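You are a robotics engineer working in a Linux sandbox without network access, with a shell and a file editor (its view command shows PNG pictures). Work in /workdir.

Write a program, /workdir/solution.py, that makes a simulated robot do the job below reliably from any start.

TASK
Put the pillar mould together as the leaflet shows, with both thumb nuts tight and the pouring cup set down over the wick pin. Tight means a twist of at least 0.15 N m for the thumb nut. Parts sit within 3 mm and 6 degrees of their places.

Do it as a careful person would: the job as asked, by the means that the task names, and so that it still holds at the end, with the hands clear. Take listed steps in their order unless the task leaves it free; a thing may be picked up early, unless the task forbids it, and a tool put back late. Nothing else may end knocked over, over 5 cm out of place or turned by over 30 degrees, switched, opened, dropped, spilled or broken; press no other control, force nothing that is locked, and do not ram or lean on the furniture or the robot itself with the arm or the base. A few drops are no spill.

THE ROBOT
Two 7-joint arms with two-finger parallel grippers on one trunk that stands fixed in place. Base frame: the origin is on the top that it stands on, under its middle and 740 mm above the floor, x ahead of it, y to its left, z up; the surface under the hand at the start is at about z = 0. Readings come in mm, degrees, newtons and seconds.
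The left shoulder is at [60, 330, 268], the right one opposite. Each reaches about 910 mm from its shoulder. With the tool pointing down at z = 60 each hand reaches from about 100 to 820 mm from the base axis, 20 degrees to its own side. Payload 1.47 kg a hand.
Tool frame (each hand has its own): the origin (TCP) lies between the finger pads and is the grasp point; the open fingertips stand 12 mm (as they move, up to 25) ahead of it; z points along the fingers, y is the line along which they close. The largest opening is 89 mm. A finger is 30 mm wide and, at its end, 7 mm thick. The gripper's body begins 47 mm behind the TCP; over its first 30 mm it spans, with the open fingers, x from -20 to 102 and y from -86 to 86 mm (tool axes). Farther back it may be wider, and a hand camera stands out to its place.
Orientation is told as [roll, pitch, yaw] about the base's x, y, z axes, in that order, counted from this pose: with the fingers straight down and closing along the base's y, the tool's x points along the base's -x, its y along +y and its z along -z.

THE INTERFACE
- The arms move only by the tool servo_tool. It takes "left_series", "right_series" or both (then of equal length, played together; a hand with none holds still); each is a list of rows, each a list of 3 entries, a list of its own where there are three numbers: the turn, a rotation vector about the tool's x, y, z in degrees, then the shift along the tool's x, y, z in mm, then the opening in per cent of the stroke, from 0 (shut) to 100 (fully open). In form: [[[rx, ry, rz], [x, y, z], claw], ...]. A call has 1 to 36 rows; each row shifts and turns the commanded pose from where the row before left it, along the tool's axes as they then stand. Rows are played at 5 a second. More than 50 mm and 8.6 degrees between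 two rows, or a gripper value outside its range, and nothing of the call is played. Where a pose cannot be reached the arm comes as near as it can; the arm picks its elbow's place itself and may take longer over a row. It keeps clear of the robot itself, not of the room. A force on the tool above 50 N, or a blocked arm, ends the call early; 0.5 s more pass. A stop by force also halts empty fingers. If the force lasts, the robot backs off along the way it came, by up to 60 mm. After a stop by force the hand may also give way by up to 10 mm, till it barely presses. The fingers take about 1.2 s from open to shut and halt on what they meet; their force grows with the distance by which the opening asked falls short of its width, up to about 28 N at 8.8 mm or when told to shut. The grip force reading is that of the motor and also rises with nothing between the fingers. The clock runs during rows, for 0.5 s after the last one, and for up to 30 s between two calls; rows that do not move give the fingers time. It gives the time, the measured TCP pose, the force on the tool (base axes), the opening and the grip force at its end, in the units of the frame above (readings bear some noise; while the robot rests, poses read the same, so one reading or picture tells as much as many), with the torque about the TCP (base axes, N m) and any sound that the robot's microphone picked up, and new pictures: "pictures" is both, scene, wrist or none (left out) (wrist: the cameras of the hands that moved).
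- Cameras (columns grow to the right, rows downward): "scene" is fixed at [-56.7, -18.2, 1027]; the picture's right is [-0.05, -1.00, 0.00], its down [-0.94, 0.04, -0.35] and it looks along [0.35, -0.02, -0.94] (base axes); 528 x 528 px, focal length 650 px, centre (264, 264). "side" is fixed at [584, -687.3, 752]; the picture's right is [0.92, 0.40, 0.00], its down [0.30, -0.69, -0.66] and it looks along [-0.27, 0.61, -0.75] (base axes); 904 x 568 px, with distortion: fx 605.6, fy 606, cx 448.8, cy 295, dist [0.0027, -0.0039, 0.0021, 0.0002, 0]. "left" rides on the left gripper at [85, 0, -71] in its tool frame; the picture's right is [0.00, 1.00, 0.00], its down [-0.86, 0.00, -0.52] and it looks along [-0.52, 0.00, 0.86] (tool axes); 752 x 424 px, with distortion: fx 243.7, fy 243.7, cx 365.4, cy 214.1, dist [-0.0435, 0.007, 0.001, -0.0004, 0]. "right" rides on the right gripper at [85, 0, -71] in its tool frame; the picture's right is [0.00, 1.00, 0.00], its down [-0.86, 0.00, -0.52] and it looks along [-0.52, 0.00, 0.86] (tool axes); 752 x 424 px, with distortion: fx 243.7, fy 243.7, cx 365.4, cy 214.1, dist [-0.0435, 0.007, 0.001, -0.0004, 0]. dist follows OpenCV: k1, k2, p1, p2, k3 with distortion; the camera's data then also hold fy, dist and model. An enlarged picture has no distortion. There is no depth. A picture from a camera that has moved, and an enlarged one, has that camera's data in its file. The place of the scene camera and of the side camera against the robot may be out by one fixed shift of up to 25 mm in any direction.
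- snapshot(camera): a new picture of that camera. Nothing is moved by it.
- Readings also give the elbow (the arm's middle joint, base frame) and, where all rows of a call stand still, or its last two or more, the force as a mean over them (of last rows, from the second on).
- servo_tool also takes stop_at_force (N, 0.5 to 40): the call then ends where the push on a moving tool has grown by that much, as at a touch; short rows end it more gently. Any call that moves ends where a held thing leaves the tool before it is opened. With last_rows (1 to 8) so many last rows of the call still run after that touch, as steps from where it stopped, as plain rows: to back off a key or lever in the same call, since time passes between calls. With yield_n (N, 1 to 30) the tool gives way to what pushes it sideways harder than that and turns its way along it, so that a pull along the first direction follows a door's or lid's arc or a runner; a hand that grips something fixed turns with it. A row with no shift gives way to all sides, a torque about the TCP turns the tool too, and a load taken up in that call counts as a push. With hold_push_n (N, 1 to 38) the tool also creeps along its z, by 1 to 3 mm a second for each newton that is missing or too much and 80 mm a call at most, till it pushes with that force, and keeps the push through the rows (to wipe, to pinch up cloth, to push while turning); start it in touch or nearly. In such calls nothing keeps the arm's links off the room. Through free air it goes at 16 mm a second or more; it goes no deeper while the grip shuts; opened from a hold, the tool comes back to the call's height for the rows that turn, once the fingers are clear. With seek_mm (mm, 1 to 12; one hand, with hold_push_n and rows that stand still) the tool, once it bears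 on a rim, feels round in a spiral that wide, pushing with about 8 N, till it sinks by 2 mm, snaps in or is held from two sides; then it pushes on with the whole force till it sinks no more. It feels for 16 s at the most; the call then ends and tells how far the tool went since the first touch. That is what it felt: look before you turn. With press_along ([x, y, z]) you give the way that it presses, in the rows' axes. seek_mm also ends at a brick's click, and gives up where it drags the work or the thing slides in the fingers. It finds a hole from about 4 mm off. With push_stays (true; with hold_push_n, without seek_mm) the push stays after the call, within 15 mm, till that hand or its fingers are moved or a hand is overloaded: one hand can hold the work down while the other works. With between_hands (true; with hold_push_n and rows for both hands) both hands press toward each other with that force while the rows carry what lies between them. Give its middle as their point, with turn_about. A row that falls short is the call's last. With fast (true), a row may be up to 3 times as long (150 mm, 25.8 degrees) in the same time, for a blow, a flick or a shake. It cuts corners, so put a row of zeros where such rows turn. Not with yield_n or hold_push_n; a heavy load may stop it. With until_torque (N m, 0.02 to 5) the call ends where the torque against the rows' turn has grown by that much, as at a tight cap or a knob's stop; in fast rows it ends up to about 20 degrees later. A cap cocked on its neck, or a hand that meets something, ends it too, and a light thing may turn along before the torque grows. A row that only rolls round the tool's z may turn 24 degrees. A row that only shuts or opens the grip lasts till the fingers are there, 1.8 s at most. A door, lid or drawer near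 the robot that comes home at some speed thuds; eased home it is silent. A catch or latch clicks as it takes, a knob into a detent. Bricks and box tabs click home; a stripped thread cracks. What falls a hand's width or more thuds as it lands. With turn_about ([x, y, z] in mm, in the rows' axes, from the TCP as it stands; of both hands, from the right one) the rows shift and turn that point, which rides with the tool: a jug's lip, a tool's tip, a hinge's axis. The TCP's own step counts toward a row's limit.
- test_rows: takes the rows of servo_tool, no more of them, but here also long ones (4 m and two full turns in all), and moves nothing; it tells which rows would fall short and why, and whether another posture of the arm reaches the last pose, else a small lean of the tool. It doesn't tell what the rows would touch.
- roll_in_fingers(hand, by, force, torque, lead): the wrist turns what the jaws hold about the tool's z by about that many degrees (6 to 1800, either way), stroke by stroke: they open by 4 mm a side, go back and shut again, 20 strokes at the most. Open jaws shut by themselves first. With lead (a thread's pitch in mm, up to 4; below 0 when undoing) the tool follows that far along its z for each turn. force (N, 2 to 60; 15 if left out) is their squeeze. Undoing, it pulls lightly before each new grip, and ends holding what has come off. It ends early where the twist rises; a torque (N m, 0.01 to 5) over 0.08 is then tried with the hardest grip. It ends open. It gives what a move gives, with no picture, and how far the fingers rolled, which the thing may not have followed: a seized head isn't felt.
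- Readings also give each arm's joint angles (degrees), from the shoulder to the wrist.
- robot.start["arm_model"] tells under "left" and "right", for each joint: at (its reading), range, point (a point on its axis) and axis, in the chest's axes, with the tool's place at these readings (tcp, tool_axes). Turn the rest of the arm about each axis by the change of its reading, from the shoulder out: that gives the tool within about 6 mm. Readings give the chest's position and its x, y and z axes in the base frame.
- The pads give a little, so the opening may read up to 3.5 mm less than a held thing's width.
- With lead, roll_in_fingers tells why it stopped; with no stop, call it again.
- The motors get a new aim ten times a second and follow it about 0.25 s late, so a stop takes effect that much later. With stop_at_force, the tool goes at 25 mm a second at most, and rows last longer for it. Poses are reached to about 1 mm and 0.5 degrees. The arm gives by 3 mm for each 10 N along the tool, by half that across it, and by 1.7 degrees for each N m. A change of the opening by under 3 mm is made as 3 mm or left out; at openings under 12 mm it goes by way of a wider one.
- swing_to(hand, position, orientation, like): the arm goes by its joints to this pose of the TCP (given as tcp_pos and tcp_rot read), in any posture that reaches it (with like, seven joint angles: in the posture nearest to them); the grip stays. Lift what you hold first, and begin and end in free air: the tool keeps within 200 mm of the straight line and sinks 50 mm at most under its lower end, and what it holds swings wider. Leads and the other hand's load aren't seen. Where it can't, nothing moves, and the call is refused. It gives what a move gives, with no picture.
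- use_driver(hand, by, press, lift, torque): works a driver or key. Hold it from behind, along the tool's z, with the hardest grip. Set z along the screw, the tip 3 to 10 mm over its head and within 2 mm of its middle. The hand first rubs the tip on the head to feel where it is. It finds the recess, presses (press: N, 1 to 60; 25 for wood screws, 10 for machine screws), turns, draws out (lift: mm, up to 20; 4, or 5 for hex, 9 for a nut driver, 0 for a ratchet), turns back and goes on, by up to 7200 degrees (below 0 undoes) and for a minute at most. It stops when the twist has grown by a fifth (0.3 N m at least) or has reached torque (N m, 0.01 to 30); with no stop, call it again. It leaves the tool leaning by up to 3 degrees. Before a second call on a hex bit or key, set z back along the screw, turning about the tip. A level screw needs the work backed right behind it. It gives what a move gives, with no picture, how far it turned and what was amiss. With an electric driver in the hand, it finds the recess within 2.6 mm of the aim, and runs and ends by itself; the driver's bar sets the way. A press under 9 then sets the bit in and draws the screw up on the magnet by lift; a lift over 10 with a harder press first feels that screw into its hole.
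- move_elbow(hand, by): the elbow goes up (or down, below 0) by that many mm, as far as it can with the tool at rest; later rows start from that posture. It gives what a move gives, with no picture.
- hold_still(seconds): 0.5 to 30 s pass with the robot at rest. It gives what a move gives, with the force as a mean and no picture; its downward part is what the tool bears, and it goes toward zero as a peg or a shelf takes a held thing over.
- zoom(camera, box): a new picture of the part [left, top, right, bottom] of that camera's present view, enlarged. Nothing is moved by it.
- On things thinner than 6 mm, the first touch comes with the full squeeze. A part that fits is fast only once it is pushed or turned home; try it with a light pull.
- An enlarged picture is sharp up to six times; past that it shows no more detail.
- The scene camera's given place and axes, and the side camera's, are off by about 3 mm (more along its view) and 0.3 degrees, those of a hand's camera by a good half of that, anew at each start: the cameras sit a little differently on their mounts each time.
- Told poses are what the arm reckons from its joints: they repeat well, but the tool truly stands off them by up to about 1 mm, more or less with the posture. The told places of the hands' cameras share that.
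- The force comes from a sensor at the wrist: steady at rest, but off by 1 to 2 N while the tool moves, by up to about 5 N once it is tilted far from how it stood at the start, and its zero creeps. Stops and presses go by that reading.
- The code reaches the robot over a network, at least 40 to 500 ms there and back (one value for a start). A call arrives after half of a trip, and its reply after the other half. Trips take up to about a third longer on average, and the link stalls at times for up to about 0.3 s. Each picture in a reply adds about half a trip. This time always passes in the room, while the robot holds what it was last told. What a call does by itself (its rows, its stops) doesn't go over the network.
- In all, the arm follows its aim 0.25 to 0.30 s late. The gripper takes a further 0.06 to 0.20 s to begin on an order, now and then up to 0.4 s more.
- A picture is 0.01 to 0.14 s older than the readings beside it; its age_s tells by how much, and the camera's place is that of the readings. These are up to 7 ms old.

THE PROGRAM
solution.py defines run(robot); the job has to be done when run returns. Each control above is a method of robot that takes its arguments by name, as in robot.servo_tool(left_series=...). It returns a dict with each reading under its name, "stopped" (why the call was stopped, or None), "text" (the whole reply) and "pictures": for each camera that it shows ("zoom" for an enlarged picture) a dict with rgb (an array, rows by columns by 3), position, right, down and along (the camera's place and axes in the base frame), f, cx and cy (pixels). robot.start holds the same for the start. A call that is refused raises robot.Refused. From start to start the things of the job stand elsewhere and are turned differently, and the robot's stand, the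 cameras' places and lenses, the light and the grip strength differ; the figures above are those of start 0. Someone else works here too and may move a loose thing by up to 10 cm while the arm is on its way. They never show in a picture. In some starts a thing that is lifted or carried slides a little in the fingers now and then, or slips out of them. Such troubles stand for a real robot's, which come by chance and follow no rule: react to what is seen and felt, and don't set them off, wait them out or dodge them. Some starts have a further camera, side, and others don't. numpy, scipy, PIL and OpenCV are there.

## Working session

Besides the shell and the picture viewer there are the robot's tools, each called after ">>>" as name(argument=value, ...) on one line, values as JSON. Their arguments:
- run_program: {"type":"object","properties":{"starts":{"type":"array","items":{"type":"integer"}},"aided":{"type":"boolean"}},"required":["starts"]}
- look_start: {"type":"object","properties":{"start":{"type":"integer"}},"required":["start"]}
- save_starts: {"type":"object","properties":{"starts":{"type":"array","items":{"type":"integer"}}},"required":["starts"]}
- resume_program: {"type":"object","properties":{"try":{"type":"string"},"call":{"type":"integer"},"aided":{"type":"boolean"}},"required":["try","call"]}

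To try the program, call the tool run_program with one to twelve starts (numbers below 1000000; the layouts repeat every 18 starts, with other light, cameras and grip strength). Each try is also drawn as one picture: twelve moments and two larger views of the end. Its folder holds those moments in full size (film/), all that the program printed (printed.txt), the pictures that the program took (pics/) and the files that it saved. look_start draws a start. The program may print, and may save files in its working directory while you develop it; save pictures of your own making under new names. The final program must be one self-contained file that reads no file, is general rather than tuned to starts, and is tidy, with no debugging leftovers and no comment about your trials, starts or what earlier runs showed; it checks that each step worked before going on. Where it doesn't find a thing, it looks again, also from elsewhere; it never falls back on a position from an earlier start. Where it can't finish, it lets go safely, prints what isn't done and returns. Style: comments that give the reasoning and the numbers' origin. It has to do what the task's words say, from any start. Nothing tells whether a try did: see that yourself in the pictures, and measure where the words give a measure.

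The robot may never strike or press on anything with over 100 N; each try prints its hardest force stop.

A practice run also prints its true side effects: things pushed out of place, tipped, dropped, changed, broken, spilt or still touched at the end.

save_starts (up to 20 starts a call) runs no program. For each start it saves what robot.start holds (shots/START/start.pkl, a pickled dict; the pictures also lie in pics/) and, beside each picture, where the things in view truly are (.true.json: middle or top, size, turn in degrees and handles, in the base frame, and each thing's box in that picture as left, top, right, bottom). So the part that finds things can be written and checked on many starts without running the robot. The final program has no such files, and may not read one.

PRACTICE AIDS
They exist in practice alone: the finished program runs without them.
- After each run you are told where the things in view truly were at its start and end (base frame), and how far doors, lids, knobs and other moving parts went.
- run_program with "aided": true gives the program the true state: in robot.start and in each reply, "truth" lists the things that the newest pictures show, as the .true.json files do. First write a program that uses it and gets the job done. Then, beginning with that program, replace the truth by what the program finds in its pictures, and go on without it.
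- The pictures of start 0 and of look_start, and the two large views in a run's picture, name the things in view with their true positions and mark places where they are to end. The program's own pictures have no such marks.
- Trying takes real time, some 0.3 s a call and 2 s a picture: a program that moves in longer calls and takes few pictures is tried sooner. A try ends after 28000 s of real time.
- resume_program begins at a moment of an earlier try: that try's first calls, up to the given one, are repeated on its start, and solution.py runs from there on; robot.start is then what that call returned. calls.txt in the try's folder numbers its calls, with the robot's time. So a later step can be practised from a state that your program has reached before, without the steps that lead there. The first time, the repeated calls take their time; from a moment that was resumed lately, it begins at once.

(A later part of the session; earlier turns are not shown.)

```bash
cd /workdir; grep -nE "Setback|DROP|STAGING|NOTED|REFUSED|test_rows .*(short|not)|swing<" runs/023_start27/log.txt | sed -n 1,200p | awk '/DROP/{f=1} f' | cut -c1-210 | head -90
```

```text
88:DROP mould half at [296. 174. 261.]
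91:Setback while trying to fit the first mould half: the mould half has slipped out of the fingers.
92:#105 t146 swing<swing_clear_of_things R (400.1,-219.4,329.7) (-0.1,0.2,-179.9) F(0.1,0.6,0.2) Tz0.0 w60.4 q[17, -24, 0, 123, 0, 80, 18]
94:#107 t150 swing<swing_clear_of_things L (400.3,220.9,329.9) (0.1,0.1,179.9) F(-0.3,-0.2,0.1) Tz0.01 w13.9 q[17, -24, 1, 123, 0, 80, 17]
98:   NOTED recognise<survey mould half (257.12,356.24,49.31) yaw 119.45 tilt 0.05 truth [([257.0, 357.0, 49.0], 119.0, 0), ([261.0, 182.0, 20.0], 101.0, 90)]
100:   NOTED recognise<survey clamp collar (298.13,-190.14,21.10) yaw -89.79 tilt 0.31 truth [([298.0, -190.0, 21.0], -90.0, 0)]
103:   NOTED recognise<survey thumb nut (465.33,-258.41,17.59) yaw -0.00 tilt 0.06 truth [([465.0, -61.0, 16.0], -84.0, 0), ([465.0, -259.0, 16.0], 106.0, 0)]
105:   NOTED recognise<survey pouring cup (460.03,293.84,24.41) yaw -0.01 tilt 0.17 truth [([460.0, 294.0, 25.0], -77.0, 0)]
107:   NOTED recognise<survey thumb nut (464.72,-61.38,17.75) yaw -0.00 tilt 0.09 truth [([465.0, -61.0, 16.0], -84.0, 0), ([465.0, -259.0, 16.0], 106.0, 0)]
109:   NOTED recognise<survey top plate (403.09,-189.72,21.22) yaw 90.19 tilt 0.20 truth [([403.0, -190.0, 21.0], -90.0, 0)]
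111:   NOTED glimpse<find_coloured mould half (261.57,181.07,20.93) yaw 100.72 tilt 89.95 truth [([257.0, 357.0, 49.0], 119.0, 0), ([261.0, 182.0, 20.0], 101.0, 90)]
112:   STAGING mould half (257.12,356.24,49.31) yaw 119.45 tilt 0.05 -> left w50 c0.1 mould half (421.66,375.61,49.00) yaw 90.00 tilt 0.00 cpu 2
113:#123 t160 swing<swing_clear_of_things R (439.5,-400.5,400.1) (-0.1,0.2,-179.9) F(0.4,0.6,0.0) Tz0.0 w88.7 q[-10, -16, -1, 105, 0, 91, -10]
114:#124 t163 swing<swing_clear_of_things L (257.8,357.2,195.3) (0.1,0.2,-80.0) F(-0.3,0.0,0.2) Tz0.0 w88.7 q[-9, -60, 1, 166, 1, 74, 91]
116:#127 t166 swing<swing_clear_of_things L (258.6,359.0,195.8) (0.0,-15.1,-150.6) F(-0.6,-0.3,-0.3) Tz-0.03 w88.7 q[-13, -42, 0, 156, 4, 81, 15]
127:#139 t185 swing<swing_clear_of_things L (424.8,375.3,236.8) (0.0,-15.1,-180.0) F(-0.4,-0.5,-0.7) Tz-0.04 w46.8 q[-6, -8, 0, 122, -2, 81, -6]
133:#145 t199 swing<swing_clear_of_things L (422.1,375.1,195.4) (-0.2,0.1,119.9) F(0.0,-0.2,-0.1) Tz-0.01 w60.0 q[-6, -18, -1, 141, 0, 57, -67]
135:#148 t203 swing<swing_clear_of_things L (415.4,375.5,192.5) (-0.2,0.0,-179.9) F(0.0,-0.2,0.1) Tz0.0 w60.0 q[-8, -19, 1, 142, 0, 57, -7]
146:#160 t219 swing<swing_clear_of_things L (341.6,30.5,248.3) (-0.2,-0.1,180.0) F(-0.1,-0.1,-0.6) Tz0.0 w46.4 q[45, -12, 2, 126, 0, 66, 46]
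165:   STAGING mould half (261.57,181.07,20.93) yaw 100.72 tilt 89.95 -> right w50 c2.6 mould half (282.13,225.16,49.00) yaw 0.00 tilt 0.00 cpu 1
166:#181 t242 swing<swing_clear_of_things L (439.2,400.9,400.0) (-0.1,0.0,-179.9) F(-0.1,-0.4,-0.1) Tz0.0 w60.0 q[-10, -16, -1, 105, 0, 91, -10]
167:#182 t245 swing<swing_clear_of_things R (261.3,181.6,195.0) (0.0,-0.2,-60.1) F(0.3,0.6,0.3) Tz0.0 w88.7 q[70, 17, -1, 101, 0, 62, -52]
169:#185 t248 swing<swing_clear_of_things R (229.0,176.7,196.6) (-0.4,-30.0,11.2) F(0.7,-0.4,-0.2) Tz0.04 w88.7 q[76, 8, 5, 118, -39, 50, -86]
174:   STAGING mould half (260.36,182.06,20.00) yaw 100.79 tilt 90.06 -> right w56 c4.3 mould half (282.13,225.16,49.00) yaw -45.00 tilt 0.00 cpu 1
176:#192 t260 swing<swing_clear_of_things R (260.6,182.4,194.8) (0.3,0.1,-60.1) F(0.3,0.3,0.2) Tz0.0 w60.0 q[67, 17, 2, 101, -1, 62, -51]
178:#195 t263 swing<swing_clear_of_things R (264.7,182.9,196.4) (0.0,-44.9,11.0) F(0.8,-0.7,-0.1) Tz0.08 w60.0 q[78, 10, 4, 119, -60, 51, -70]
189:#207 t284 swing<swing_clear_of_things R (399.8,-219.5,329.7) (0.2,0.0,180.0) F(0.6,0.3,-0.5) Tz0.0 w52.4 q[18, -24, 0, 123, 0, 80, 18]
190:   REFUSED swing_to swing<swing_clear_of_things (270,213,204) (0,45,-135) (74,21,15,107,110,-35,-84) it found no way there; nothing moved
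191:#208 t285 swing<swing_clear_of_things R (399.5,-220.4,330.4) (0.2,0.0,-179.9) F(0.4,0.4,-0.7) Tz-0.01 w52.4 q[0, -25, 15, 123, 6, 81, 12]
192:   REFUSED swing_to swing<swing_clear_of_things (270,213,204) (0,45,-135) (74,21,15,107,110,-35,-84) it found no way there; nothing moved
193:#209 t287 swing<swing_clear_of_things R (399.7,-220.3,329.9) (0.0,0.1,-179.9) F(0.6,0.3,-0.5) Tz0.0 w52.4 q[34, -24, -13, 123, -6, 81, 23]
194:   REFUSED swing_to swing<swing_clear_of_things (270,213,204) (0,45,-135) (74,21,15,107,110,-35,-84) it found no way there; nothing moved
195:Setback while trying to fit the second mould half: the right arm finds no way to a pose.
196:#210 t290 swing<swing_clear_of_things R (264.3,182.9,196.2) (-0.7,-44.9,11.3) F(0.7,-0.7,-0.8) Tz0.09 w52.4 q[78, 11, 3, 119, -60, 52, -70]
202:#216 t304 swing<swing_clear_of_things R (400.3,-220.4,329.9) (-0.2,0.0,179.8) F(1.1,0.0,-0.2) Tz0.01 w65.6 q[17, -24, 0, 123, 0, 80, 18]
204:#218 t307 swing<swing_clear_of_things L (399.8,219.9,329.9) (-0.1,0.0,-180.0) F(-0.1,-0.4,0.2) Tz-0.01 w60.0 q[17, -24, 1, 123, 0, 80, 18]
208:   NOTED recognise<survey clamp collar (297.89,-190.32,20.97) yaw -89.82 tilt 0.35 truth [([298.0, -190.0, 21.0], -90.0, 0)]
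210:   NOTED recognise<survey thumb nut (465.22,-258.79,17.99) yaw -0.01 tilt 0.03 truth [([465.0, -61.0, 16.0], -84.0, 0), ([465.0, -259.0, 16.0], 106.0, 0)]
212:   NOTED recognise<survey pouring cup (460.07,294.01,24.58) yaw -0.00 tilt 0.17 truth [([460.0, 294.0, 25.0], -77.0, 0)]
214:   NOTED recognise<survey thumb nut (464.70,-62.05,18.45) yaw -0.01 tilt 0.07 truth [([465.0, -61.0, 16.0], -84.0, 0), ([465.0, -259.0, 16.0], 106.0, 0)]
217:   NOTED recognise<survey top plate (403.01,-190.04,21.44) yaw 90.17 tilt 0.17 truth [([403.0, -190.0, 21.0], -90.0, 0)]
219:   NOTED recognise<survey mould half (262.44,180.52,20.99) yaw 100.58 tilt 90.01 truth [([352.0, 30.0, 67.0], 90.0, 0), ([262.0, 181.0, 20.0], 100.0, 90)]
220:#233 t314 swing<swing_clear_of_things R (439.8,-400.0,400.1) (-0.1,0.1,179.9) F(0.6,0.5,0.2) Tz0.0 w88.7 q[-10, -16, -1, 105, 0, 91, -10]
221:#234 t315 swing<swing_clear_of_things L (362.1,29.6,194.7) (0.1,0.1,119.8) F(0.3,-0.5,0.4) Tz-0.01 w88.7 q[42, -6, 3, 130, 0, 57, -16]
224:   STAGING mould half (262.44,180.52,20.99) yaw 100.58 tilt 90.01 -> right w50 c2.6 mould half (282.13,225.16,49.00) yaw 0.00 tilt 0.00 cpu 1
225:#238 t320 swing<swing_clear_of_things L (439.8,401.0,400.6) (0.1,0.2,-179.8) F(-0.3,-0.8,0.1) Tz0.0 w88.7 q[-10, -16, -1, 105, 0, 91, -10]
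226:#239 t322 swing<swing_clear_of_things R (262.0,181.5,194.8) (-0.1,-0.1,-59.8) F(0.5,0.3,0.4) Tz0.0 w88.7 q[69, 17, -1, 101, 0, 62, -52]
228:#242 t325 swing<swing_clear_of_things R (229.6,175.8,196.8) (-0.3,-30.1,11.0) F(0.4,0.1,-0.1) Tz0.02 w88.7 q[76, 8, 5, 118, -39, 50, -86]
233:   STAGING mould half (260.95,181.21,20.11) yaw 100.59 tilt 90.07 -> right w50 c3.6 mould half (282.13,225.16,49.00) yaw 0.00 tilt 0.00 cpu 1
235:#249 t338 swing<swing_clear_of_things R (260.7,181.1,195.2) (0.1,0.0,-60.2) F(0.4,0.2,0.4) Tz0.0 w59.7 q[67, 16, 2, 101, -1, 62, -51]
237:#252 t341 swing<swing_clear_of_things R (227.9,174.6,197.0) (-0.1,-29.8,10.8) F(0.6,-0.6,-0.1) Tz0.05 w59.7 q[73, 8, 8, 118, -39, 50, -85]
248:#264 t358 swing<swing_clear_of_things R (226.6,174.6,200.6) (-0.1,-29.8,10.7) F(0.5,-0.5,-0.2) Tz0.03 w0.0 q[76, 7, 5, 118, -38, 51, -86] STOP  the held thing left the tool; the commanded pose is now the
250:Setback while trying to fit the second mould half: the mould half has slipped out of the fingers.
251:#266 t363 swing<swing_clear_of_things R (399.6,-220.3,330.4) (-0.2,-0.1,-180.0) F(0.4,0.4,-0.1) Tz0.0 w60.4 q[18, -24, 0, 123, 0, 80, 18]
253:#268 t367 swing<swing_clear_of_things L (400.1,221.2,329.7) (-0.1,0.1,-179.9) F(-0.3,-0.8,-0.1) Tz-0.01 w88.7 q[17, -24, 1, 123, 0, 80, 18]
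256:   NOTED recognise<survey clamp collar (298.08,-190.18,21.36) yaw -89.81 tilt 0.33 truth [([298.0, -190.0, 21.0], -90.0, 0)]
258:   NOTED recognise<survey thumb nut (465.25,-258.41,18.18) yaw -0.01 tilt 0.06 truth [([465.0, -61.0, 16.0], -84.0, 0), ([465.0, -259.0, 16.0], 106.0, 0)]
260:   NOTED recognise<survey pouring cup (459.87,293.83,24.75) yaw -0.01 tilt 0.16 truth [([460.0, 294.0, 25.0], -77.0, 0)]
262:   NOTED recognise<survey thumb nut (464.76,-61.93,19.01) yaw -0.01 tilt 0.06 truth [([465.0, -61.0, 16.0], -84.0, 0), ([465.0, -259.0, 16.0], 106.0, 0)]
264:   NOTED recognise<survey top plate (403.03,-189.74,21.31) yaw 90.17 tilt 0.11 truth [([403.0, -190.0, 21.0], -90.0, 0)]
266:   NOTED glimpse<find_coloured mould half (262.15,179.06,20.94) yaw 101.27 tilt 89.95 truth [([352.0, 30.0, 67.0], 90.0, 0), ([262.0, 180.0, 20.0], 101.0, 90)]
267:#282 t373 swing<swing_clear_of_things R (440.2,-400.2,399.9) (-0.2,-0.1,-179.9) F(0.2,0.3,0.2) Tz0.01 w88.7 q[-10, -16, 0, 105, 0, 91, -11]
268:#283 t376 swing<swing_clear_of_things L (362.4,31.4,194.7) (-0.2,0.1,-120.2) F(-0.6,-0.4,0.2) Tz-0.01 w88.7 q[41, -6, 3, 129, 0, 57, 104]
271:   STAGING mould half (262.15,179.06,20.94) yaw 101.27 tilt 89.95 -> right w50 c2.6 mould half (282.13,225.16,49.00) yaw 0.00 tilt 0.00 cpu 1
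272:#287 t382 swing<swing_clear_of_things L (440.3,399.4,400.2) (-0.2,0.2,180.0) F(0.0,-0.5,0.0) Tz-0.01 w88.7 q[-10, -16, 0, 105, 0, 91, -10]
273:#288 t384 swing<swing_clear_of_things R (261.8,179.4,195.2) (0.2,0.0,-60.1) F(0.4,0.1,0.5) Tz0.0 w88.7 q[70, 16, -2, 102, 0, 62, -52]
275:#291 t388 swing<swing_clear_of_things R (229.9,173.8,197.0) (0.0,-29.9,11.5) F(0.6,-0.6,0.1) Tz0.06 w88.7 q[76, 7, 5, 119, -39, 50, -86]
280:   STAGING mould half (261.08,179.72,20.20) yaw 101.32 tilt 90.00 -> right w50 c3.6 mould half (282.13,225.16,49.00) yaw 0.00 tilt 0.00 cpu 1
282:#298 t400 swing<swing_clear_of_things R (261.2,180.2,195.4) (0.1,-0.1,-60.2) F(0.5,-0.2,0.2) Tz0.01 w60.0 q[68, 16, 1, 102, 0, 62, -51]
284:#301 t403 swing<swing_clear_of_things R (228.2,173.7,196.9) (-0.2,-29.9,11.4) F(0.7,-0.7,-0.1) Tz0.07 w60.0 q[74, 7, 8, 119, -39, 50, -86]
295:#313 t421 swing<swing_clear_of_things R (226.9,172.4,199.9) (-0.1,-29.9,11.2) F(0.9,-0.7,0.1) Tz0.07 w11.2 q[76, 7, 6, 119, -38, 50, -86] STOP  the held thing left the tool; the commanded pose is now the
297:Setback while trying to fit the second mould half: the mould half has slipped out of the fingers.
298:#315 t426 swing<swing_clear_of_things R (400.3,-220.1,330.2) (0.2,0.0,179.9) F(0.7,0.1,0.4) Tz0.01 w60.4 q[18, -24, 0, 123, 0, 80, 18]
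300:#317 t428 swing<swing_clear_of_things L (399.8,219.6,329.6) (0.0,0.0,179.9) F(-0.1,-0.5,0.1) Tz-0.02 w88.7 q[17, -24, 1, 123, 0, 80, 18]
303:   NOTED recognise<survey clamp collar (298.08,-190.18,21.07) yaw -89.83 tilt 0.14 truth [([298.0, -190.0, 21.0], -90.0, 0)]
306:   NOTED recognise<survey thumb nut (465.25,-258.45,18.21) yaw -0.01 tilt 0.01 truth [([465.0, -61.0, 16.0], -84.0, 0), ([465.0, -259.0, 16.0], 106.0, 0)]
308:   NOTED recognise<survey pouring cup (460.03,293.77,24.21) yaw -0.00 tilt 0.16 truth [([460.0, 294.0, 25.0], -77.0, 0)]
310:   NOTED recognise<survey thumb nut (464.71,-62.32,19.77) yaw -0.03 tilt 0.08 truth [([465.0, -61.0, 16.0], -84.0, 0), ([465.0, -259.0, 16.0], 106.0, 0)]
312:   NOTED recognise<survey top plate (403.02,-189.78,21.17) yaw 90.18 tilt 0.11 truth [([403.0, -190.0, 21.0], -90.0, 0)]
314:   NOTED glimpse<find_coloured mould half (264.05,177.39,20.83) yaw 100.98 tilt 89.96 truth [([352.0, 30.0, 67.0], 90.0, 0), ([263.0, 178.0, 20.0], 101.0, 90)]
315:#331 t435 swing<swing_clear_of_things R (440.3,-400.6,400.7) (0.1,0.1,179.9) F(0.4,0.1,0.1) Tz0.0 w88.7 q[-10, -16, 0, 105, 0, 91, -10]
316:#332 t437 swing<swing_clear_of_things L (361.8,29.9,194.7) (-0.1,-0.2,-119.8) F(-0.5,-0.2,0.4) Tz-0.01 w88.7 q[41, -6, 3, 130, 1, 57, 104]
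319:   STAGING mould half (264.05,177.39,20.83) yaw 100.98 tilt 89.96 -> right w50 c2.6 mould half (282.13,225.16,49.00) yaw 0.00 tilt 0.00 cpu 1
320:#336 t443 swing<swing_clear_of_things L (440.0,400.1,400.2) (-0.1,0.2,-179.9) F(-0.1,-0.3,0.2) Tz-0.02 w88.7 q[-10, -16, 0, 105, 0, 91, -10]
321:#337 t445 swing<swing_clear_of_things R (263.9,177.3,195.0) (-0.1,-0.3,-60.0) F(0.4,0.2,0.4) Tz0.0 w88.7 q[69, 16, -1, 102, 0, 62, -52]
323:#340 t448 swing<swing_clear_of_things R (232.1,172.1,197.1) (-0.1,-29.9,11.1) F(0.8,-0.8,0.0) Tz0.08 w88.7 q[75, 7, 5, 119, -39, 50, -86]
330:#347 t461 swing<swing_clear_of_things R (439.4,-400.6,400.1) (0.0,-0.1,179.9) F(0.4,-0.1,0.3) Tz0.01 w60.0 q[-10, -16, -1, 105, 0, 91, -10]
331:#348 t464 swing<swing_clear_of_things L (263.3,178.0,194.9) (0.0,0.0,40.0) F(0.0,-0.7,0.3) Tz-0.01 w88.7 q[20, -46, 16, 159, 12, 66, -114]
332:#351 t468 swing<swing_clear_of_things L (263.4,178.0,194.7) (0.0,0.0,160.0) F(-0.3,-0.6,0.3) Tz-0.02 w88.7 q[20, -45, 15, 159, 12, 66, 6]
333:#354 t472 swing<swing_clear_of_things L (263.8,178.1,194.9) (0.2,-0.1,-80.0) F(0.0,-0.6,0.2) Tz-0.01 w88.7 q[19, -46, 16, 159, 12, 66, 126]
```

```bash
cd /workdir; sed -n '228,250p;284,297p' runs/023_start27/log.txt | cut -c1-230; grep -nE "Setback|Giving" runs/023_start27/log.txt | cut -c1-200
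```

```text
#242 t325 swing<swing_clear_of_things R (229.6,175.8,196.8) (-0.3,-30.1,11.0) F(0.4,0.1,-0.1) Tz0.02 w88.7 q[76, 8, 5, 118, -39, 50, -86]
#243 test_rows every row is in reach
#244 t327 set_opening<pick R (230.5,175.5,196.5) (-0.1,-30.0,10.8) F(0.5,-0.3,0.0) Tz0.03 w59.7
#245 t332 feel<pick R (219.7,173.1,72.1) (-0.1,-30.0,10.8) F(0.7,-0.4,-0.1) Tz0.04 w59.7 stop=4
   fit65 review<confirm mould half (260.95,181.21,20.11) yaw 100.59 tilt 90.07 share 0.98 moved (-0.0,-0.0,-0.5) (-0.0,-0.1,-0.0)
   STAGING mould half (260.95,181.21,20.11) yaw 100.59 tilt 90.07 -> right w50 c3.6 mould half (282.13,225.16,49.00) yaw 0.00 tilt 0.00 cpu 1
#248 t336 move<rise R (220.3,173.3,196.4) (-0.1,-29.9,10.9) F(0.4,-0.3,-0.1) Tz0.04 w59.7
#249 t338 swing<swing_clear_of_things R (260.7,181.1,195.2) (0.1,0.0,-60.2) F(0.4,0.2,0.4) Tz0.0 w59.7 q[67, 16, 2, 101, -1, 62, -51]
   fit67 review<confirm mould half (260.85,181.23,20.33) yaw 100.61 tilt 90.03 share 0.96 moved (-0.1,0.0,0.2) (-0.1,-0.1,0.0)
#252 t341 swing<swing_clear_of_things R (227.9,174.6,197.0) (-0.1,-29.8,10.8) F(0.6,-0.6,-0.1) Tz0.05 w59.7 q[73, 8, 8, 118, -39, 50, -85]
#253 test_rows every row is in reach
#254 t342 set_opening<pick R (228.1,174.7,197.1) (0.0,-29.8,10.6) F(0.6,-0.4,0.0) Tz0.04 w59.7
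#255 t348 feel<pick R (217.8,173.1,71.7) (0.0,-29.8,10.6) F(0.4,-0.5,0.0) Tz0.06 w59.7 stop=4
   fit68 review<confirm mould half (260.85,181.27,20.23) yaw 100.59 tilt 89.98 share 0.98 moved (0.0,0.0,-0.1) (-0.1,-0.0,-0.0)
#258 t350 move<pick R (217.8,173.2,71.9) (0.0,-29.8,10.6) F(0.3,-0.4,0.1) Tz0.04 w59.7
#259 t351 feel<pick R (217.7,173.1,58.3) (0.0,-29.8,10.6) F(0.6,-0.4,0.1) Tz0.04 w59.7 stop=4
#260 t352 feel<pick R (227.5,174.8,40.6) (0.0,-29.8,10.5) F(0.4,-0.6,0.1) Tz0.05 w59.7 stop=4
#261 t354 set_opening<pick R (227.6,174.2,41.3) (0.0,-29.9,10.6) F(0.1,-1.2,2.7) Tz0.04 w46.8
#262 t356 feel<pick R (227.4,174.2,70.6) (-0.1,-29.8,10.7) F(0.5,-0.4,-0.8) Tz0.03 w46.4 stop=15
#263 t358 move<rise R (226.7,174.4,200.5) (-0.2,-29.8,10.7) F(0.6,-0.5,-0.3) Tz0.03 w44.4 ['heard: thud']
#264 t358 swing<swing_clear_of_things R (226.6,174.6,200.6) (-0.1,-29.8,10.7) F(0.5,-0.5,-0.2) Tz0.03 w0.0 q[76, 7, 5, 118, -38, 51, -86] STOP  the held thing left the tool; the commanded pose is now the
#265 t360 set_opening<read R (226.5,174.6,200.4) (-0.1,-29.8,10.7) F(0.5,-0.5,-0.3) Tz0.03 w60.4
Setback while trying to fit the second mould half: the mould half has slipped out of the fingers.
#301 t403 swing<swing_clear_of_things R (228.2,173.7,196.9) (-0.2,-29.9,11.4) F(0.7,-0.7,-0.1) Tz0.07 w60.0 q[74, 7, 8, 119, -39, 50, -86]
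#302 test_rows every row is in reach
#303 t404 set_opening<pick R (228.5,173.6,196.7) (-0.1,-29.8,11.2) F(0.6,-0.6,0.0) Tz0.07 w60.0
#304 t410 feel<pick R (217.7,170.6,71.9) (-0.1,-29.9,11.2) F(0.6,-0.9,0.1) Tz0.08 w60.0 stop=4
   fit83 review<confirm mould half (261.07,179.67,20.14) yaw 101.30 tilt 90.00 share 0.98 moved (0.1,-0.1,-0.4) (-0.1,-0.0,0.0)
#307 t412 move<pick R (217.5,170.6,72.0) (-0.1,-29.8,11.2) F(0.5,-0.8,0.2) Tz0.07 w60.0
#308 t413 feel<pick R (217.6,171.2,58.4) (-0.1,-29.9,11.2) F(0.5,-0.8,0.2) Tz0.06 w60.0 stop=4
#309 t415 feel<pick R (228.1,172.8,40.4) (-0.1,-29.8,11.2) F(0.4,-1.0,-0.1) Tz0.09 w60.0 stop=4
#310 t416 set_opening<pick R (227.7,173.1,41.4) (-0.2,-29.9,11.2) F(0.1,-2.0,2.6) Tz0.09 w46.8
#311 t418 feel<pick R (227.6,172.3,70.0) (-0.1,-29.9,11.1) F(0.5,-0.8,-0.9) Tz0.07 w46.4 stop=15
#312 t420 move<rise R (227.3,171.9,199.7) (-0.1,-29.8,11.1) F(1.1,-0.9,-0.3) Tz0.1 w46.4
#313 t421 swing<swing_clear_of_things R (226.9,172.4,199.9) (-0.1,-29.9,11.2) F(0.9,-0.7,0.1) Tz0.07 w11.2 q[76, 7, 6, 119, -38, 50, -86] STOP  the held thing left the tool; the commanded pose is now the
#314 t423 set_opening<read R (226.9,172.4,199.8) (-0.1,-29.9,11.1) F(0.7,-0.6,0.0) Tz0.07 w60.4
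Setback while trying to fit the second mould half: the mould half has slipped out of the fingers.
91:Setback while trying to fit the first mould half: the mould half has slipped out of the fingers.
195:Setback while trying to fit the second mould half: the right arm finds no way to a pose.
250:Setback while trying to fit the second mould half: the mould half has slipped out of the fingers.
297:Setback while trying to fit the second mould half: the mould half has slipped out of the fingers.
341:Setback while trying to fit the second mould half: the mould half is not where it was.
372:Setback while trying to fit the second mould half: the right arm finds no way to a pose.
382:Setback while trying to fit the second mould half: the right arm finds no way to a pose.
397:Setback while trying to fit the second mould half: the right arm cannot come down there.
403:Setback while trying to fit the second mould half: the right arm cannot come down there.
409:Setback while trying to fit the second mould half: the right arm cannot come down there.
410:Giving up: too many setbacks. Not done: fit the second mould half, fit the clamp collar, fit the top plate, fit the first thumb nut, tighten the first thumb nut, fit the second thumb nut, tighten 
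```

```bash
cd /workdir; grep -nE "Setback|DROP|STAGING|NOTED.*(examine|glimpse|inspect)|REFUSED|test_rows .*(short|not)|Giving|SEARCH|thud|STOP" runs/023_start26/log.txt | cut -c1-230 | head -80
```

```text
21:   NOTED glimpse<find_coloured mould half (196.20,62.96,48.41) yaw -147.38 tilt 0.08 truth [([201.0, -57.0, 49.0], -4.0, 0), ([195.0, 63.0, 49.0], 33.0, 0)]
23:   NOTED glimpse<find_coloured mould half (201.39,-57.35,49.57) yaw -4.02 tilt 0.12 truth [([201.0, -57.0, 49.0], -4.0, 0), ([195.0, 63.0, 49.0], 33.0, 0)]
25:   NOTED glimpse<find_coloured clamp collar (247.96,-190.01,20.62) yaw 90.06 tilt 0.45 truth [([248.0, -190.0, 21.0], -90.0, 0)]
28:   NOTED glimpse<find_coloured thumb nut (449.64,-306.25,17.60) yaw -0.00 tilt 0.03 truth [([434.0, 56.0, 16.0], -137.0, 0), ([449.0, -307.0, 16.0], -21.0, 0)]
31:   NOTED glimpse<find_coloured thumb nut (434.86,58.11,21.38) yaw 106.03 tilt 40.05 truth [([434.0, 56.0, 16.0], -137.0, 0), ([449.0, -307.0, 16.0], -21.0, 0)]
34:   NOTED glimpse<find_coloured pouring cup (289.06,285.98,24.36) yaw 0.00 tilt 0.18 truth [([288.0, 286.0, 25.0], 157.0, 0)]
36:   NOTED glimpse<find_plate top plate (353.33,-189.84,21.38) yaw 90.15 tilt 0.31 truth [([353.0, -190.0, 21.0], -90.0, 0)]
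90:DROP mould half at [240.  48. 261.]
91:#102 t147 fit_part<work R (239.5,47.5,260.7) (-10.1,3.8,122.6) F(-0.2,0.0,1.0) Tz-0.01 w0.0 ['heard: thud']
93:Setback while trying to fit the first mould half: the mould half has slipped out of the fingers.
113:   NOTED glimpse<find_coloured mould half (200.15,14.53,37.04) yaw -142.12 tilt 94.37 truth [([201.0, -57.0, 49.0], -4.0, 0), ([198.0, 15.0, 37.0], -142.0, 94)]
116:   NOTED glimpse<find_coloured thumb nut (434.98,57.74,21.41) yaw 105.61 tilt 38.53 truth [([434.0, 56.0, 16.0], -137.0, 0), ([449.0, -307.0, 16.0], -21.0, 0)]
149:   STAGING mould half (200.15,14.53,37.04) yaw -142.12 tilt 94.37 -> right w22 c2.6 mould half (212.79,195.05,49.00) yaw 0.00 tilt 0.00 cpu 3
167:   REFUSED swing_to swing<swing_clear_of_things (400,-220,330) (0,0,-180) (18,-24,0,123,-0,80,18) it found no way there; nothing moved
168:   REFUSED swing_to swing<swing_clear_of_things (400,-220,330) (0,0,-180) (-1,-25,15,123,6,81,12) it found no way there; nothing moved
169:   REFUSED swing_to swing<swing_clear_of_things (400,-220,330) (0,0,-180) (37,-25,-15,123,-6,81,24) it found no way there; nothing moved
170:Setback while trying to fit the second mould half: the right arm finds no way to a pose.
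176:Setback while trying to fit the second mould half: the right arm fell short of a pose.
198:   NOTED glimpse<find_coloured thumb nut (436.84,57.23,22.12) yaw -147.23 tilt 40.14 truth [([434.0, 56.0, 16.0], -137.0, 0), ([449.0, -307.0, 16.0], -21.0, 0)]
203:   STAGING mould half (201.35,15.85,37.02) yaw -145.85 tilt 90.04 -> right w22 c0.0 mould half (212.79,195.05,37.00) yaw 180.00 tilt 90.00 cpu 4
224:   STAGING mould half (212.79,195.05,37.00) yaw 180.00 tilt 90.00 -> right w22 c1.3 mould half (212.79,195.05,49.00) yaw 0.00 tilt 0.00 cpu 1
238:#247 t363 swing<swing_clear_of_things R (239.0,197.6,223.6) (0.3,39.1,-11.8) F(-1.3,0.6,0.6) Tz0.01 w0.0 q[56, 27, 1, 87, 36, 84, -121] STOP  the held thing left the tool; the commanded pose is now the ['heard: thud']
240:Setback while trying to fit the second mould half: the mould half has slipped out of the fingers.
256:   NOTED glimpse<find_coloured mould half (219.41,199.60,37.04) yaw -172.08 tilt 89.94 truth [([325.0, 30.0, 67.0], -90.0, 0), ([218.0, 200.0, 37.0], -38.0, 90)]
259:   NOTED glimpse<find_coloured thumb nut (435.50,56.73,17.20) yaw -0.01 tilt 0.07 truth [([434.0, 56.0, 16.0], -137.0, 0), ([449.0, -307.0, 16.0], -21.0, 0)]
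264:   STAGING mould half (219.41,199.60,37.04) yaw -172.08 tilt 89.94 -> right w22 c1.3 mould half (212.79,195.05,49.00) yaw 0.00 tilt 0.00 cpu 1
266:   REFUSED swing_to swing<swing_clear_of_things (219,200,195) (0,0,0) (73,17,0,100,0,62,-107) it found no way there; nothing moved
268:   REFUSED swing_to swing<swing_clear_of_things (219,200,195) (0,0,0) (73,17,0,100,0,62,-107) it found no way there; nothing moved
270:   REFUSED swing_to swing<swing_clear_of_things (219,200,195) (0,0,0) (73,17,0,100,0,62,-107) it found no way there; nothing moved
272:   REFUSED swing_to swing<swing_clear_of_things (219,200,195) (0,0,0) (73,17,0,100,0,62,-107) it found no way there; nothing moved
292:   REFUSED swing_to swing<swing_clear_of_things (213,195,195) (0,0,-20) (74,16,0,102,0,62,-86) it found no way there; nothing moved
294:   REFUSED swing_to swing<swing_clear_of_things (213,195,195) (0,0,-20) (74,16,0,102,0,62,-86) it found no way there; nothing moved
296:   REFUSED swing_to swing<swing_clear_of_things (213,195,195) (0,0,-20) (74,16,0,102,0,62,-86) it found no way there; nothing moved
298:   REFUSED swing_to swing<swing_clear_of_things (213,195,195) (0,0,-20) (74,16,0,102,0,62,-86) it found no way there; nothing moved
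378:#389 t565 swing<swing_clear_of_things R (326.1,3.3,195.5) (-0.3,0.3,-111.5) F(-0.6,0.3,-0.1) Tz0.01 w22.4 q[52, -6, -1, 129, 0, 57, -17] STOP  the held thing left the tool; the commanded pose is now the
385:Setback while trying to fit the top plate: the top plate is not on its seat.
404:   NOTED glimpse<find_plate top plate (403.55,-4.90,21.66) yaw 80.28 tilt 6.09 truth [([403.0, -5.0, 21.0], 80.0, 174)]
413:   NOTED glimpse<find_coloured thumb nut (437.99,61.31,21.76) yaw -37.93 tilt 81.71 truth [([434.0, 56.0, 16.0], -138.0, 4), ([449.0, -307.0, 16.0], -21.0, 0)]
418:   STAGING top plate (403.55,-4.90,21.66) yaw 80.28 tilt 6.09 -> left w46.0 c1.4 top plate (412.41,375.47,45.39) yaw -45.00 tilt 30.00 cpu 2
447:   fit137 SEARCH top plate at (412,375,40) r122 3 views 8 guesses cpu 1.5 truth [([420.0, 367.0, 13.0], -45.0, 180)]
469:   fit156 SEARCH top plate at (421,367,13) r97 3 views 8 guesses cpu 1.3 truth [([420.0, 367.0, 13.0], -45.0, 180)]
486:   NOTED examine<doubt top plate (420.96,367.29,12.69) yaw -44.97 tilt 0.02 truth [([420.0, 367.0, 13.0], -45.0, 180)]
541:DROP thumb nut at [300.  -8. 208.]
542:#530 t770 fit_part<work R (299.3,-8.3,207.9) (4.6,9.1,120.6) F(0.4,0.2,0.4) Tz0.01 w0.0 ['heard: thud, thud']
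549:Setback while trying to fit the first thumb nut: the first thumb nut is not on its seat.
563:   NOTED glimpse<find_coloured thumb nut (435.85,56.65,17.20) yaw -0.00 tilt 0.03 truth [([434.0, 56.0, 16.0], -138.0, 0), ([-570.0, 647.0, -733.0], -16.0, 180)]
587:   fit212 SEARCH thumb nut at (299,-8,40) r125 3 views 8 guesses cpu 0.8 truth [([434.0, 56.0, 16.0], -138.0, 0), ([-570.0, 647.0, -733.0], -16.0, 180)]
597:   fit219 SEARCH thumb nut at (296,-4,41) r44 3 views 8 guesses cpu 0.9 truth [([434.0, 56.0, 16.0], -138.0, 0), ([-570.0, 647.0, -733.0], -16.0, 180)]
609:   fit227 SEARCH thumb nut at (438,61,40) r125 3 views 8 guesses cpu 0.9 truth [([434.0, 56.0, 16.0], -138.0, 0), ([-570.0, 647.0, -733.0], -16.0, 180)]
627:   fit242 SEARCH thumb nut at (531,33,74) r44 3 views 8 guesses cpu 0.9 truth [([434.0, 56.0, 16.0], -138.0, 0), ([-570.0, 647.0, -733.0], -16.0, 180)]
645:   NOTED examine<hunt thumb nut (529.11,32.57,75.64) yaw 122.60 tilt 89.90 truth [([434.0, 56.0, 16.0], -138.0, 0), ([-570.0, 647.0, -733.0], -16.0, 180)]
665:DROP thumb nut at [318. -28. 207.]
666:#637 t928 fit_part<work L (317.5,-27.8,206.9) (-0.9,7.5,89.8) F(0.3,-0.1,-0.2) Tz0.0 w0.0 ['heard: thud']
673:Setback while trying to fit the first thumb nut: the first thumb nut is not on its seat.
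688:   NOTED glimpse<find_coloured thumb nut (338.88,-80.64,17.96) yaw -0.01 tilt 179.96 truth [([338.0, -80.0, 16.0], 117.0, 180), ([-570.0, 647.0, -733.0], -16.0, 180)]
716:   fit294 SEARCH thumb nut at (318,-28,40) r125 3 views 8 guesses cpu 0.9 truth [([338.0, -80.0, 16.0], 117.0, 180), ([-570.0, 647.0, -733.0], -16.0, 180)]
731:   fit305 SEARCH thumb nut at (529,33,40) r125 3 views 8 guesses cpu 0.8 truth [([338.0, -80.0, 16.0], 117.0, 180), ([-570.0, 647.0, -733.0], -16.0, 180)]
750:   fit320 SEARCH thumb nut at (516,-104,41) r44 3 views 8 guesses cpu 0.9 truth [([338.0, -80.0, 16.0], 117.0, 180), ([-570.0, 647.0, -733.0], -16.0, 180)]
769:   NOTED examine<hunt thumb nut (515.97,-107.93,42.54) yaw 65.89 tilt 90.27 truth [([338.0, -80.0, 16.0], 117.0, 180), ([-570.0, 647.0, -733.0], -16.0, 180)]
773:   STAGING thumb nut (515.97,-107.93,42.54) yaw 65.89 tilt 90.27 -> right w25.4 c2.5 thumb nut (433.22,-14.49,21.40) yaw -5.89 tilt 90.00 cpu 4
789:   fit348 SEARCH thumb nut at (517,-107,40) r69 3 views 8 guesses cpu 0.9 truth [([338.0, -80.0, 16.0], 117.0, 180), ([-570.0, 647.0, -733.0], -16.0, 180)]
809:   fit365 SEARCH thumb nut at (516,-102,43) r44 3 views 8 guesses cpu 0.9 truth [([338.0, -80.0, 16.0], 117.0, 180), ([-570.0, 647.0, -733.0], -16.0, 180)]
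828:   NOTED examine<doubt thumb nut (515.94,-104.77,51.56) yaw -96.14 tilt 90.27 truth [([338.0, -80.0, 16.0], 117.0, 180), ([-570.0, 647.0, -733.0], -16.0, 180)]
829:   STAGING thumb nut (515.94,-104.77,51.56) yaw -96.14 tilt 90.27 -> right w25.4 c1.1 thumb nut (433.22,-14.49,21.47) yaw -7.19 tilt 90.00 cpu 3
834:   STAGING thumb nut (513.77,-106.39,51.45) yaw -94.90 tilt 113.81 -> right w25.4 c1.0 thumb nut (413.84,-314.53,21.46) yaw 126.74 tilt 90.00 cpu 5
847:Setback while trying to fit the first thumb nut: the fingers touched something beside the thumb nut.
890:   fit418 SEARCH thumb nut at (515,-105,40) r125 3 views 8 guesses cpu 0.9 truth [([338.0, -80.0, 16.0], 117.0, 180), ([-570.0, 647.0, -733.0], -16.0, 180)]
907:   fit432 SEARCH thumb nut at (517,-107,48) r44 3 views 8 guesses cpu 0.9 truth [([338.0, -80.0, 16.0], 117.0, 180), ([-570.0, 647.0, -733.0], -16.0, 180)]
924:   NOTED examine<hunt thumb nut (522.20,-104.76,47.00) yaw -107.24 tilt 68.21 truth [([338.0, -80.0, 16.0], 117.0, 180), ([-570.0, 647.0, -733.0], -16.0, 180)]
928:   STAGING thumb nut (522.20,-104.76,47.00) yaw -107.24 tilt 68.21 -> right w25.4 c2.8 thumb nut (433.22,-14.49,16.00) yaw -45.00 tilt 0.00 cpu 2
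935:   fit454 SEARCH thumb nut at (522,-105,40) r69 3 views 8 guesses cpu 0.9 truth [([338.0, -80.0, 16.0], 117.0, 180), ([-570.0, 647.0, -733.0], -16.0, 180)]
955:   fit471 SEARCH thumb nut at (518,-102,40) r44 3 views 8 guesses cpu 1.0 truth [([338.0, -80.0, 16.0], 117.0, 180), ([-570.0, 647.0, -733.0], -16.0, 180)]
973:   NOTED examine<doubt thumb nut (518.17,-103.30,42.79) yaw -103.54 tilt 109.01 truth [([338.0, -80.0, 16.0], 117.0, 180), ([-570.0, 647.0, -733.0], -16.0, 180)]
974:   STAGING thumb nut (518.17,-103.30,42.79) yaw -103.54 tilt 109.01 -> right w25.4 c3.0 thumb nut (433.22,-14.49,21.45) yaw 142.97 tilt 90.00 cpu 3
979:   STAGING thumb nut (519.41,-105.86,44.53) yaw -99.64 tilt 90.19 -> right w25.4 c3.5 thumb nut (413.84,-314.53,21.28) yaw 157.97 tilt 90.00 cpu 7
991:   STAGING thumb nut (518.07,-106.73,48.72) yaw -111.97 tilt 105.42 -> right w25.4 c3.0 thumb nut (433.22,-14.49,21.43) yaw 141.86 tilt 90.00 cpu 8
997:   STAGING thumb nut (517.35,-103.74,51.75) yaw -106.95 tilt 111.16 -> right w25.4 c1.0 thumb nut (433.22,-14.49,21.33) yaw 3.43 tilt 90.00 cpu 4
1009:Setback while trying to fit the first thumb nut: the fingers touched something beside the thumb nut.
1046:   fit528 SEARCH thumb nut at (517,-103,40) r125 3 views 8 guesses cpu 0.9 truth [([338.0, -80.0, 16.0], 117.0, 180), ([-570.0, 647.0, -733.0], -16.0, 180)]
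1063:   fit542 SEARCH thumb nut at (527,-108,49) r44 3 views 8 guesses cpu 0.9 truth [([338.0, -80.0, 16.0], 117.0, 180), ([-570.0, 647.0, -733.0], -16.0, 180)]
```

```bash
cd /workdir; grep -nE -B3 -A3 "REFUSED" runs/023_start28/log.txt | cut -c1-200; sed -n '383,409p' runs/023_start27/log.txt | cut -c1-330
```

```text
518-#562 t934 set_opening<pick R (441.3,-309.7,38.3) (0.0,44.8,165.4) F(0.5,1.2,0.0) Tz-0.15 w25.7
519-#563 t936 feel<pick R (442.3,-309.0,67.9) (-0.1,44.8,165.4) F(0.6,1.4,-0.4) Tz-0.15 w25.7 stop=15
520-#564 t938 move<rise R (441.6,-309.4,201.4) (0.0,44.8,165.4) F(0.1,1.1,-0.5) Tz-0.12 w25.7
521:   REFUSED swing_to swing<swing_clear_of_things (471,-329,196) (-0,-45,120) (-17,16,0,107,29,93,35) it found no way there; nothing moved
522:   REFUSED swing_to swing<swing_clear_of_things (400,-220,330) (0,0,-180) (18,-24,0,123,-0,80,18) it found no way there; nothing moved
523:   REFUSED swing_to swing<swing_clear_of_things (400,-220,330) (0,0,-180) (-1,-25,15,123,6,81,12) it found no way there; nothing moved
524:   REFUSED swing_to swing<swing_clear_of_things (400,-220,330) (0,0,-180) (37,-25,-15,123,-6,81,24) it found no way there; nothing moved
525-Setback while trying to fit the first thumb nut: the right arm finds no way to a pose.
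526-#565 t940 move<swing_over R (440.8,-309.4,201.8) (0.0,44.8,165.4) F(0.4,1.3,-0.6) Tz-0.14 w25.7
527-#566 test_rows every row is in reach
   STAGING mould half (281.22,214.03,20.46) yaw 102.15 tilt 90.03 -> right w56 c2.6 mould half (282.13,225.16,49.00) yaw 0.00 tilt 0.00 cpu 1
#391 t521 swing<swing_clear_of_things R (280.6,214.4,194.5) (0.0,0.0,-60.1) F(0.2,-0.5,0.0) Tz0.01 w88.7 q[66, 24, 3, 90, -1, 65, -51]
   fit119 review<confirm mould half (281.19,214.07,20.39) yaw 102.10 tilt 90.00 share 0.97 moved (-0.0,0.0,-0.1) (-0.1,-0.0,-0.0)
#394 t524 swing<swing_clear_of_things R (291.9,215.7,196.4) (-0.3,-30.0,12.5) F(0.2,-0.7,-0.2) Tz0.06 w88.7 q[74, 17, 1, 107, -37, 48, -94]
#395 test_rows every row is in reach
#396 t526 set_opening<pick R (292.0,216.2,196.9) (-0.2,-30.0,12.4) F(0.3,-0.5,-0.4) Tz0.05 w66.0
#397 t531 feel<pick R (282.3,214.1,72.3) (-0.2,-30.0,12.4) F(0.3,-0.9,0.0) Tz0.08 w66.0 stop=4
   fit120 review<confirm mould half (281.20,214.04,20.22) yaw 102.10 tilt 90.01 share 0.98 moved (0.0,-0.0,-0.2) (-0.1,-0.0,-0.0)
   STAGING mould half (281.20,214.04,20.22) yaw 102.10 tilt 90.01 -> right w56 c4.3 mould half (282.13,225.16,49.00) yaw 90.00 tilt 0.00 cpu 1
#400 t535 move<rise R (282.0,213.7,196.8) (-0.1,-29.9,12.4) F(0.5,-0.7,-0.2) Tz0.07 w66.0
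#401 t537 swing<swing_clear_of_things R (280.8,214.4,195.3) (-0.1,0.0,-60.3) F(0.4,-0.2,-0.2) Tz0.02 w66.0 q[67, 24, 1, 90, 0, 66, -52]
   fit122 review<confirm mould half (281.19,214.15,20.69) yaw 102.10 tilt 89.99 share 0.97 moved (-0.0,0.1,0.5) (-0.1,-0.0,0.0)
#404 t540 swing<swing_clear_of_things R (285.3,214.7,195.5) (-0.6,-44.9,12.5) F(0.4,-1.0,-0.3) Tz0.12 w66.0 q[79, 16, 0, 112, -59, 50, -74]
#405 test_rows right hand would fall short: row 1, 2, 3, 4, 5 (row 1: the arm would meet the other arm; short by 17.0 mm and 0.0 degrees; no clear posture reaches the last pose from here; it does with the tool turned by [-3.0, 15.0, 0.0] degrees about the base axes)
Setback while trying to fit the second mould half: the right arm cannot come down there.
   STAGING mould half (281.19,214.15,20.69) yaw 102.10 tilt 89.99 -> right w56 c4.3 mould half (282.13,225.16,49.00) yaw 90.00 tilt 0.00 cpu 1
#406 t544 swing<swing_clear_of_things R (280.9,214.4,194.9) (-0.1,-0.1,-80.2) F(0.1,-0.3,-0.2) Tz0.01 w66.0 q[68, 24, 0, 90, 0, 66, -32]
   fit124 review<confirm mould half (281.08,214.20,20.62) yaw 102.13 tilt 90.01 share 1.00 moved (-0.1,0.0,-0.1) (-0.1,-0.0,0.0)
#409 t548 swing<swing_clear_of_things R (284.8,215.5,195.7) (0.0,45.0,-167.8) F(0.6,-1.0,-0.2) Tz0.12 w66.0 q[81, 16, -2, 112, -59, 49, 106]
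#410 test_rows right hand would fall short: row 1, 2, 3, 4, 5 (row 1: the arm would meet the other arm; short by 17.0 mm and 0.0 degrees; no clear posture reaches the last pose from here; it does with the tool turned by [10.0, 2.0, 11.0] degrees about the base axes)
Setback while trying to fit the second mould half: the right arm cannot come down there.
   STAGING mould half (281.08,214.20,20.62) yaw 102.13 tilt 90.01 -> right w50 c2.6 mould half (301.85,315.23,49.00) yaw 45.00 tilt 0.00 cpu 1
#411 t552 swing<swing_clear_of_things R (280.5,214.6,195.3) (-0.2,0.1,-159.8) F(0.3,-0.2,0.1) Tz0.0 w66.0 q[67, 24, 2, 91, -1, 65, 48]
   fit126 review<confirm mould half (281.35,213.88,20.54) yaw 102.11 tilt 89.98 share 1.00 moved (0.3,-0.3,-0.1) (-0.0,0.0,-0.0)
#414 t554 swing<swing_clear_of_things R (250.8,206.7,196.5) (-0.1,29.8,-168.1) F(0.6,-0.8,-0.5) Tz0.07 w66.0 q[79, 13, 0, 111, -37, 49, 90]
#415 test_rows right hand would fall short: row 3, 4, 5 (row 3: the arm would meet the other arm; short by 16.0 mm and 0.0 degrees; no clear posture reaches the last pose from here; it does with the tool turned by [13.0, 3.0, 7.0] degrees about the base axes)
Setback while trying to fit the second mould half: the right arm cannot come down there.
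```

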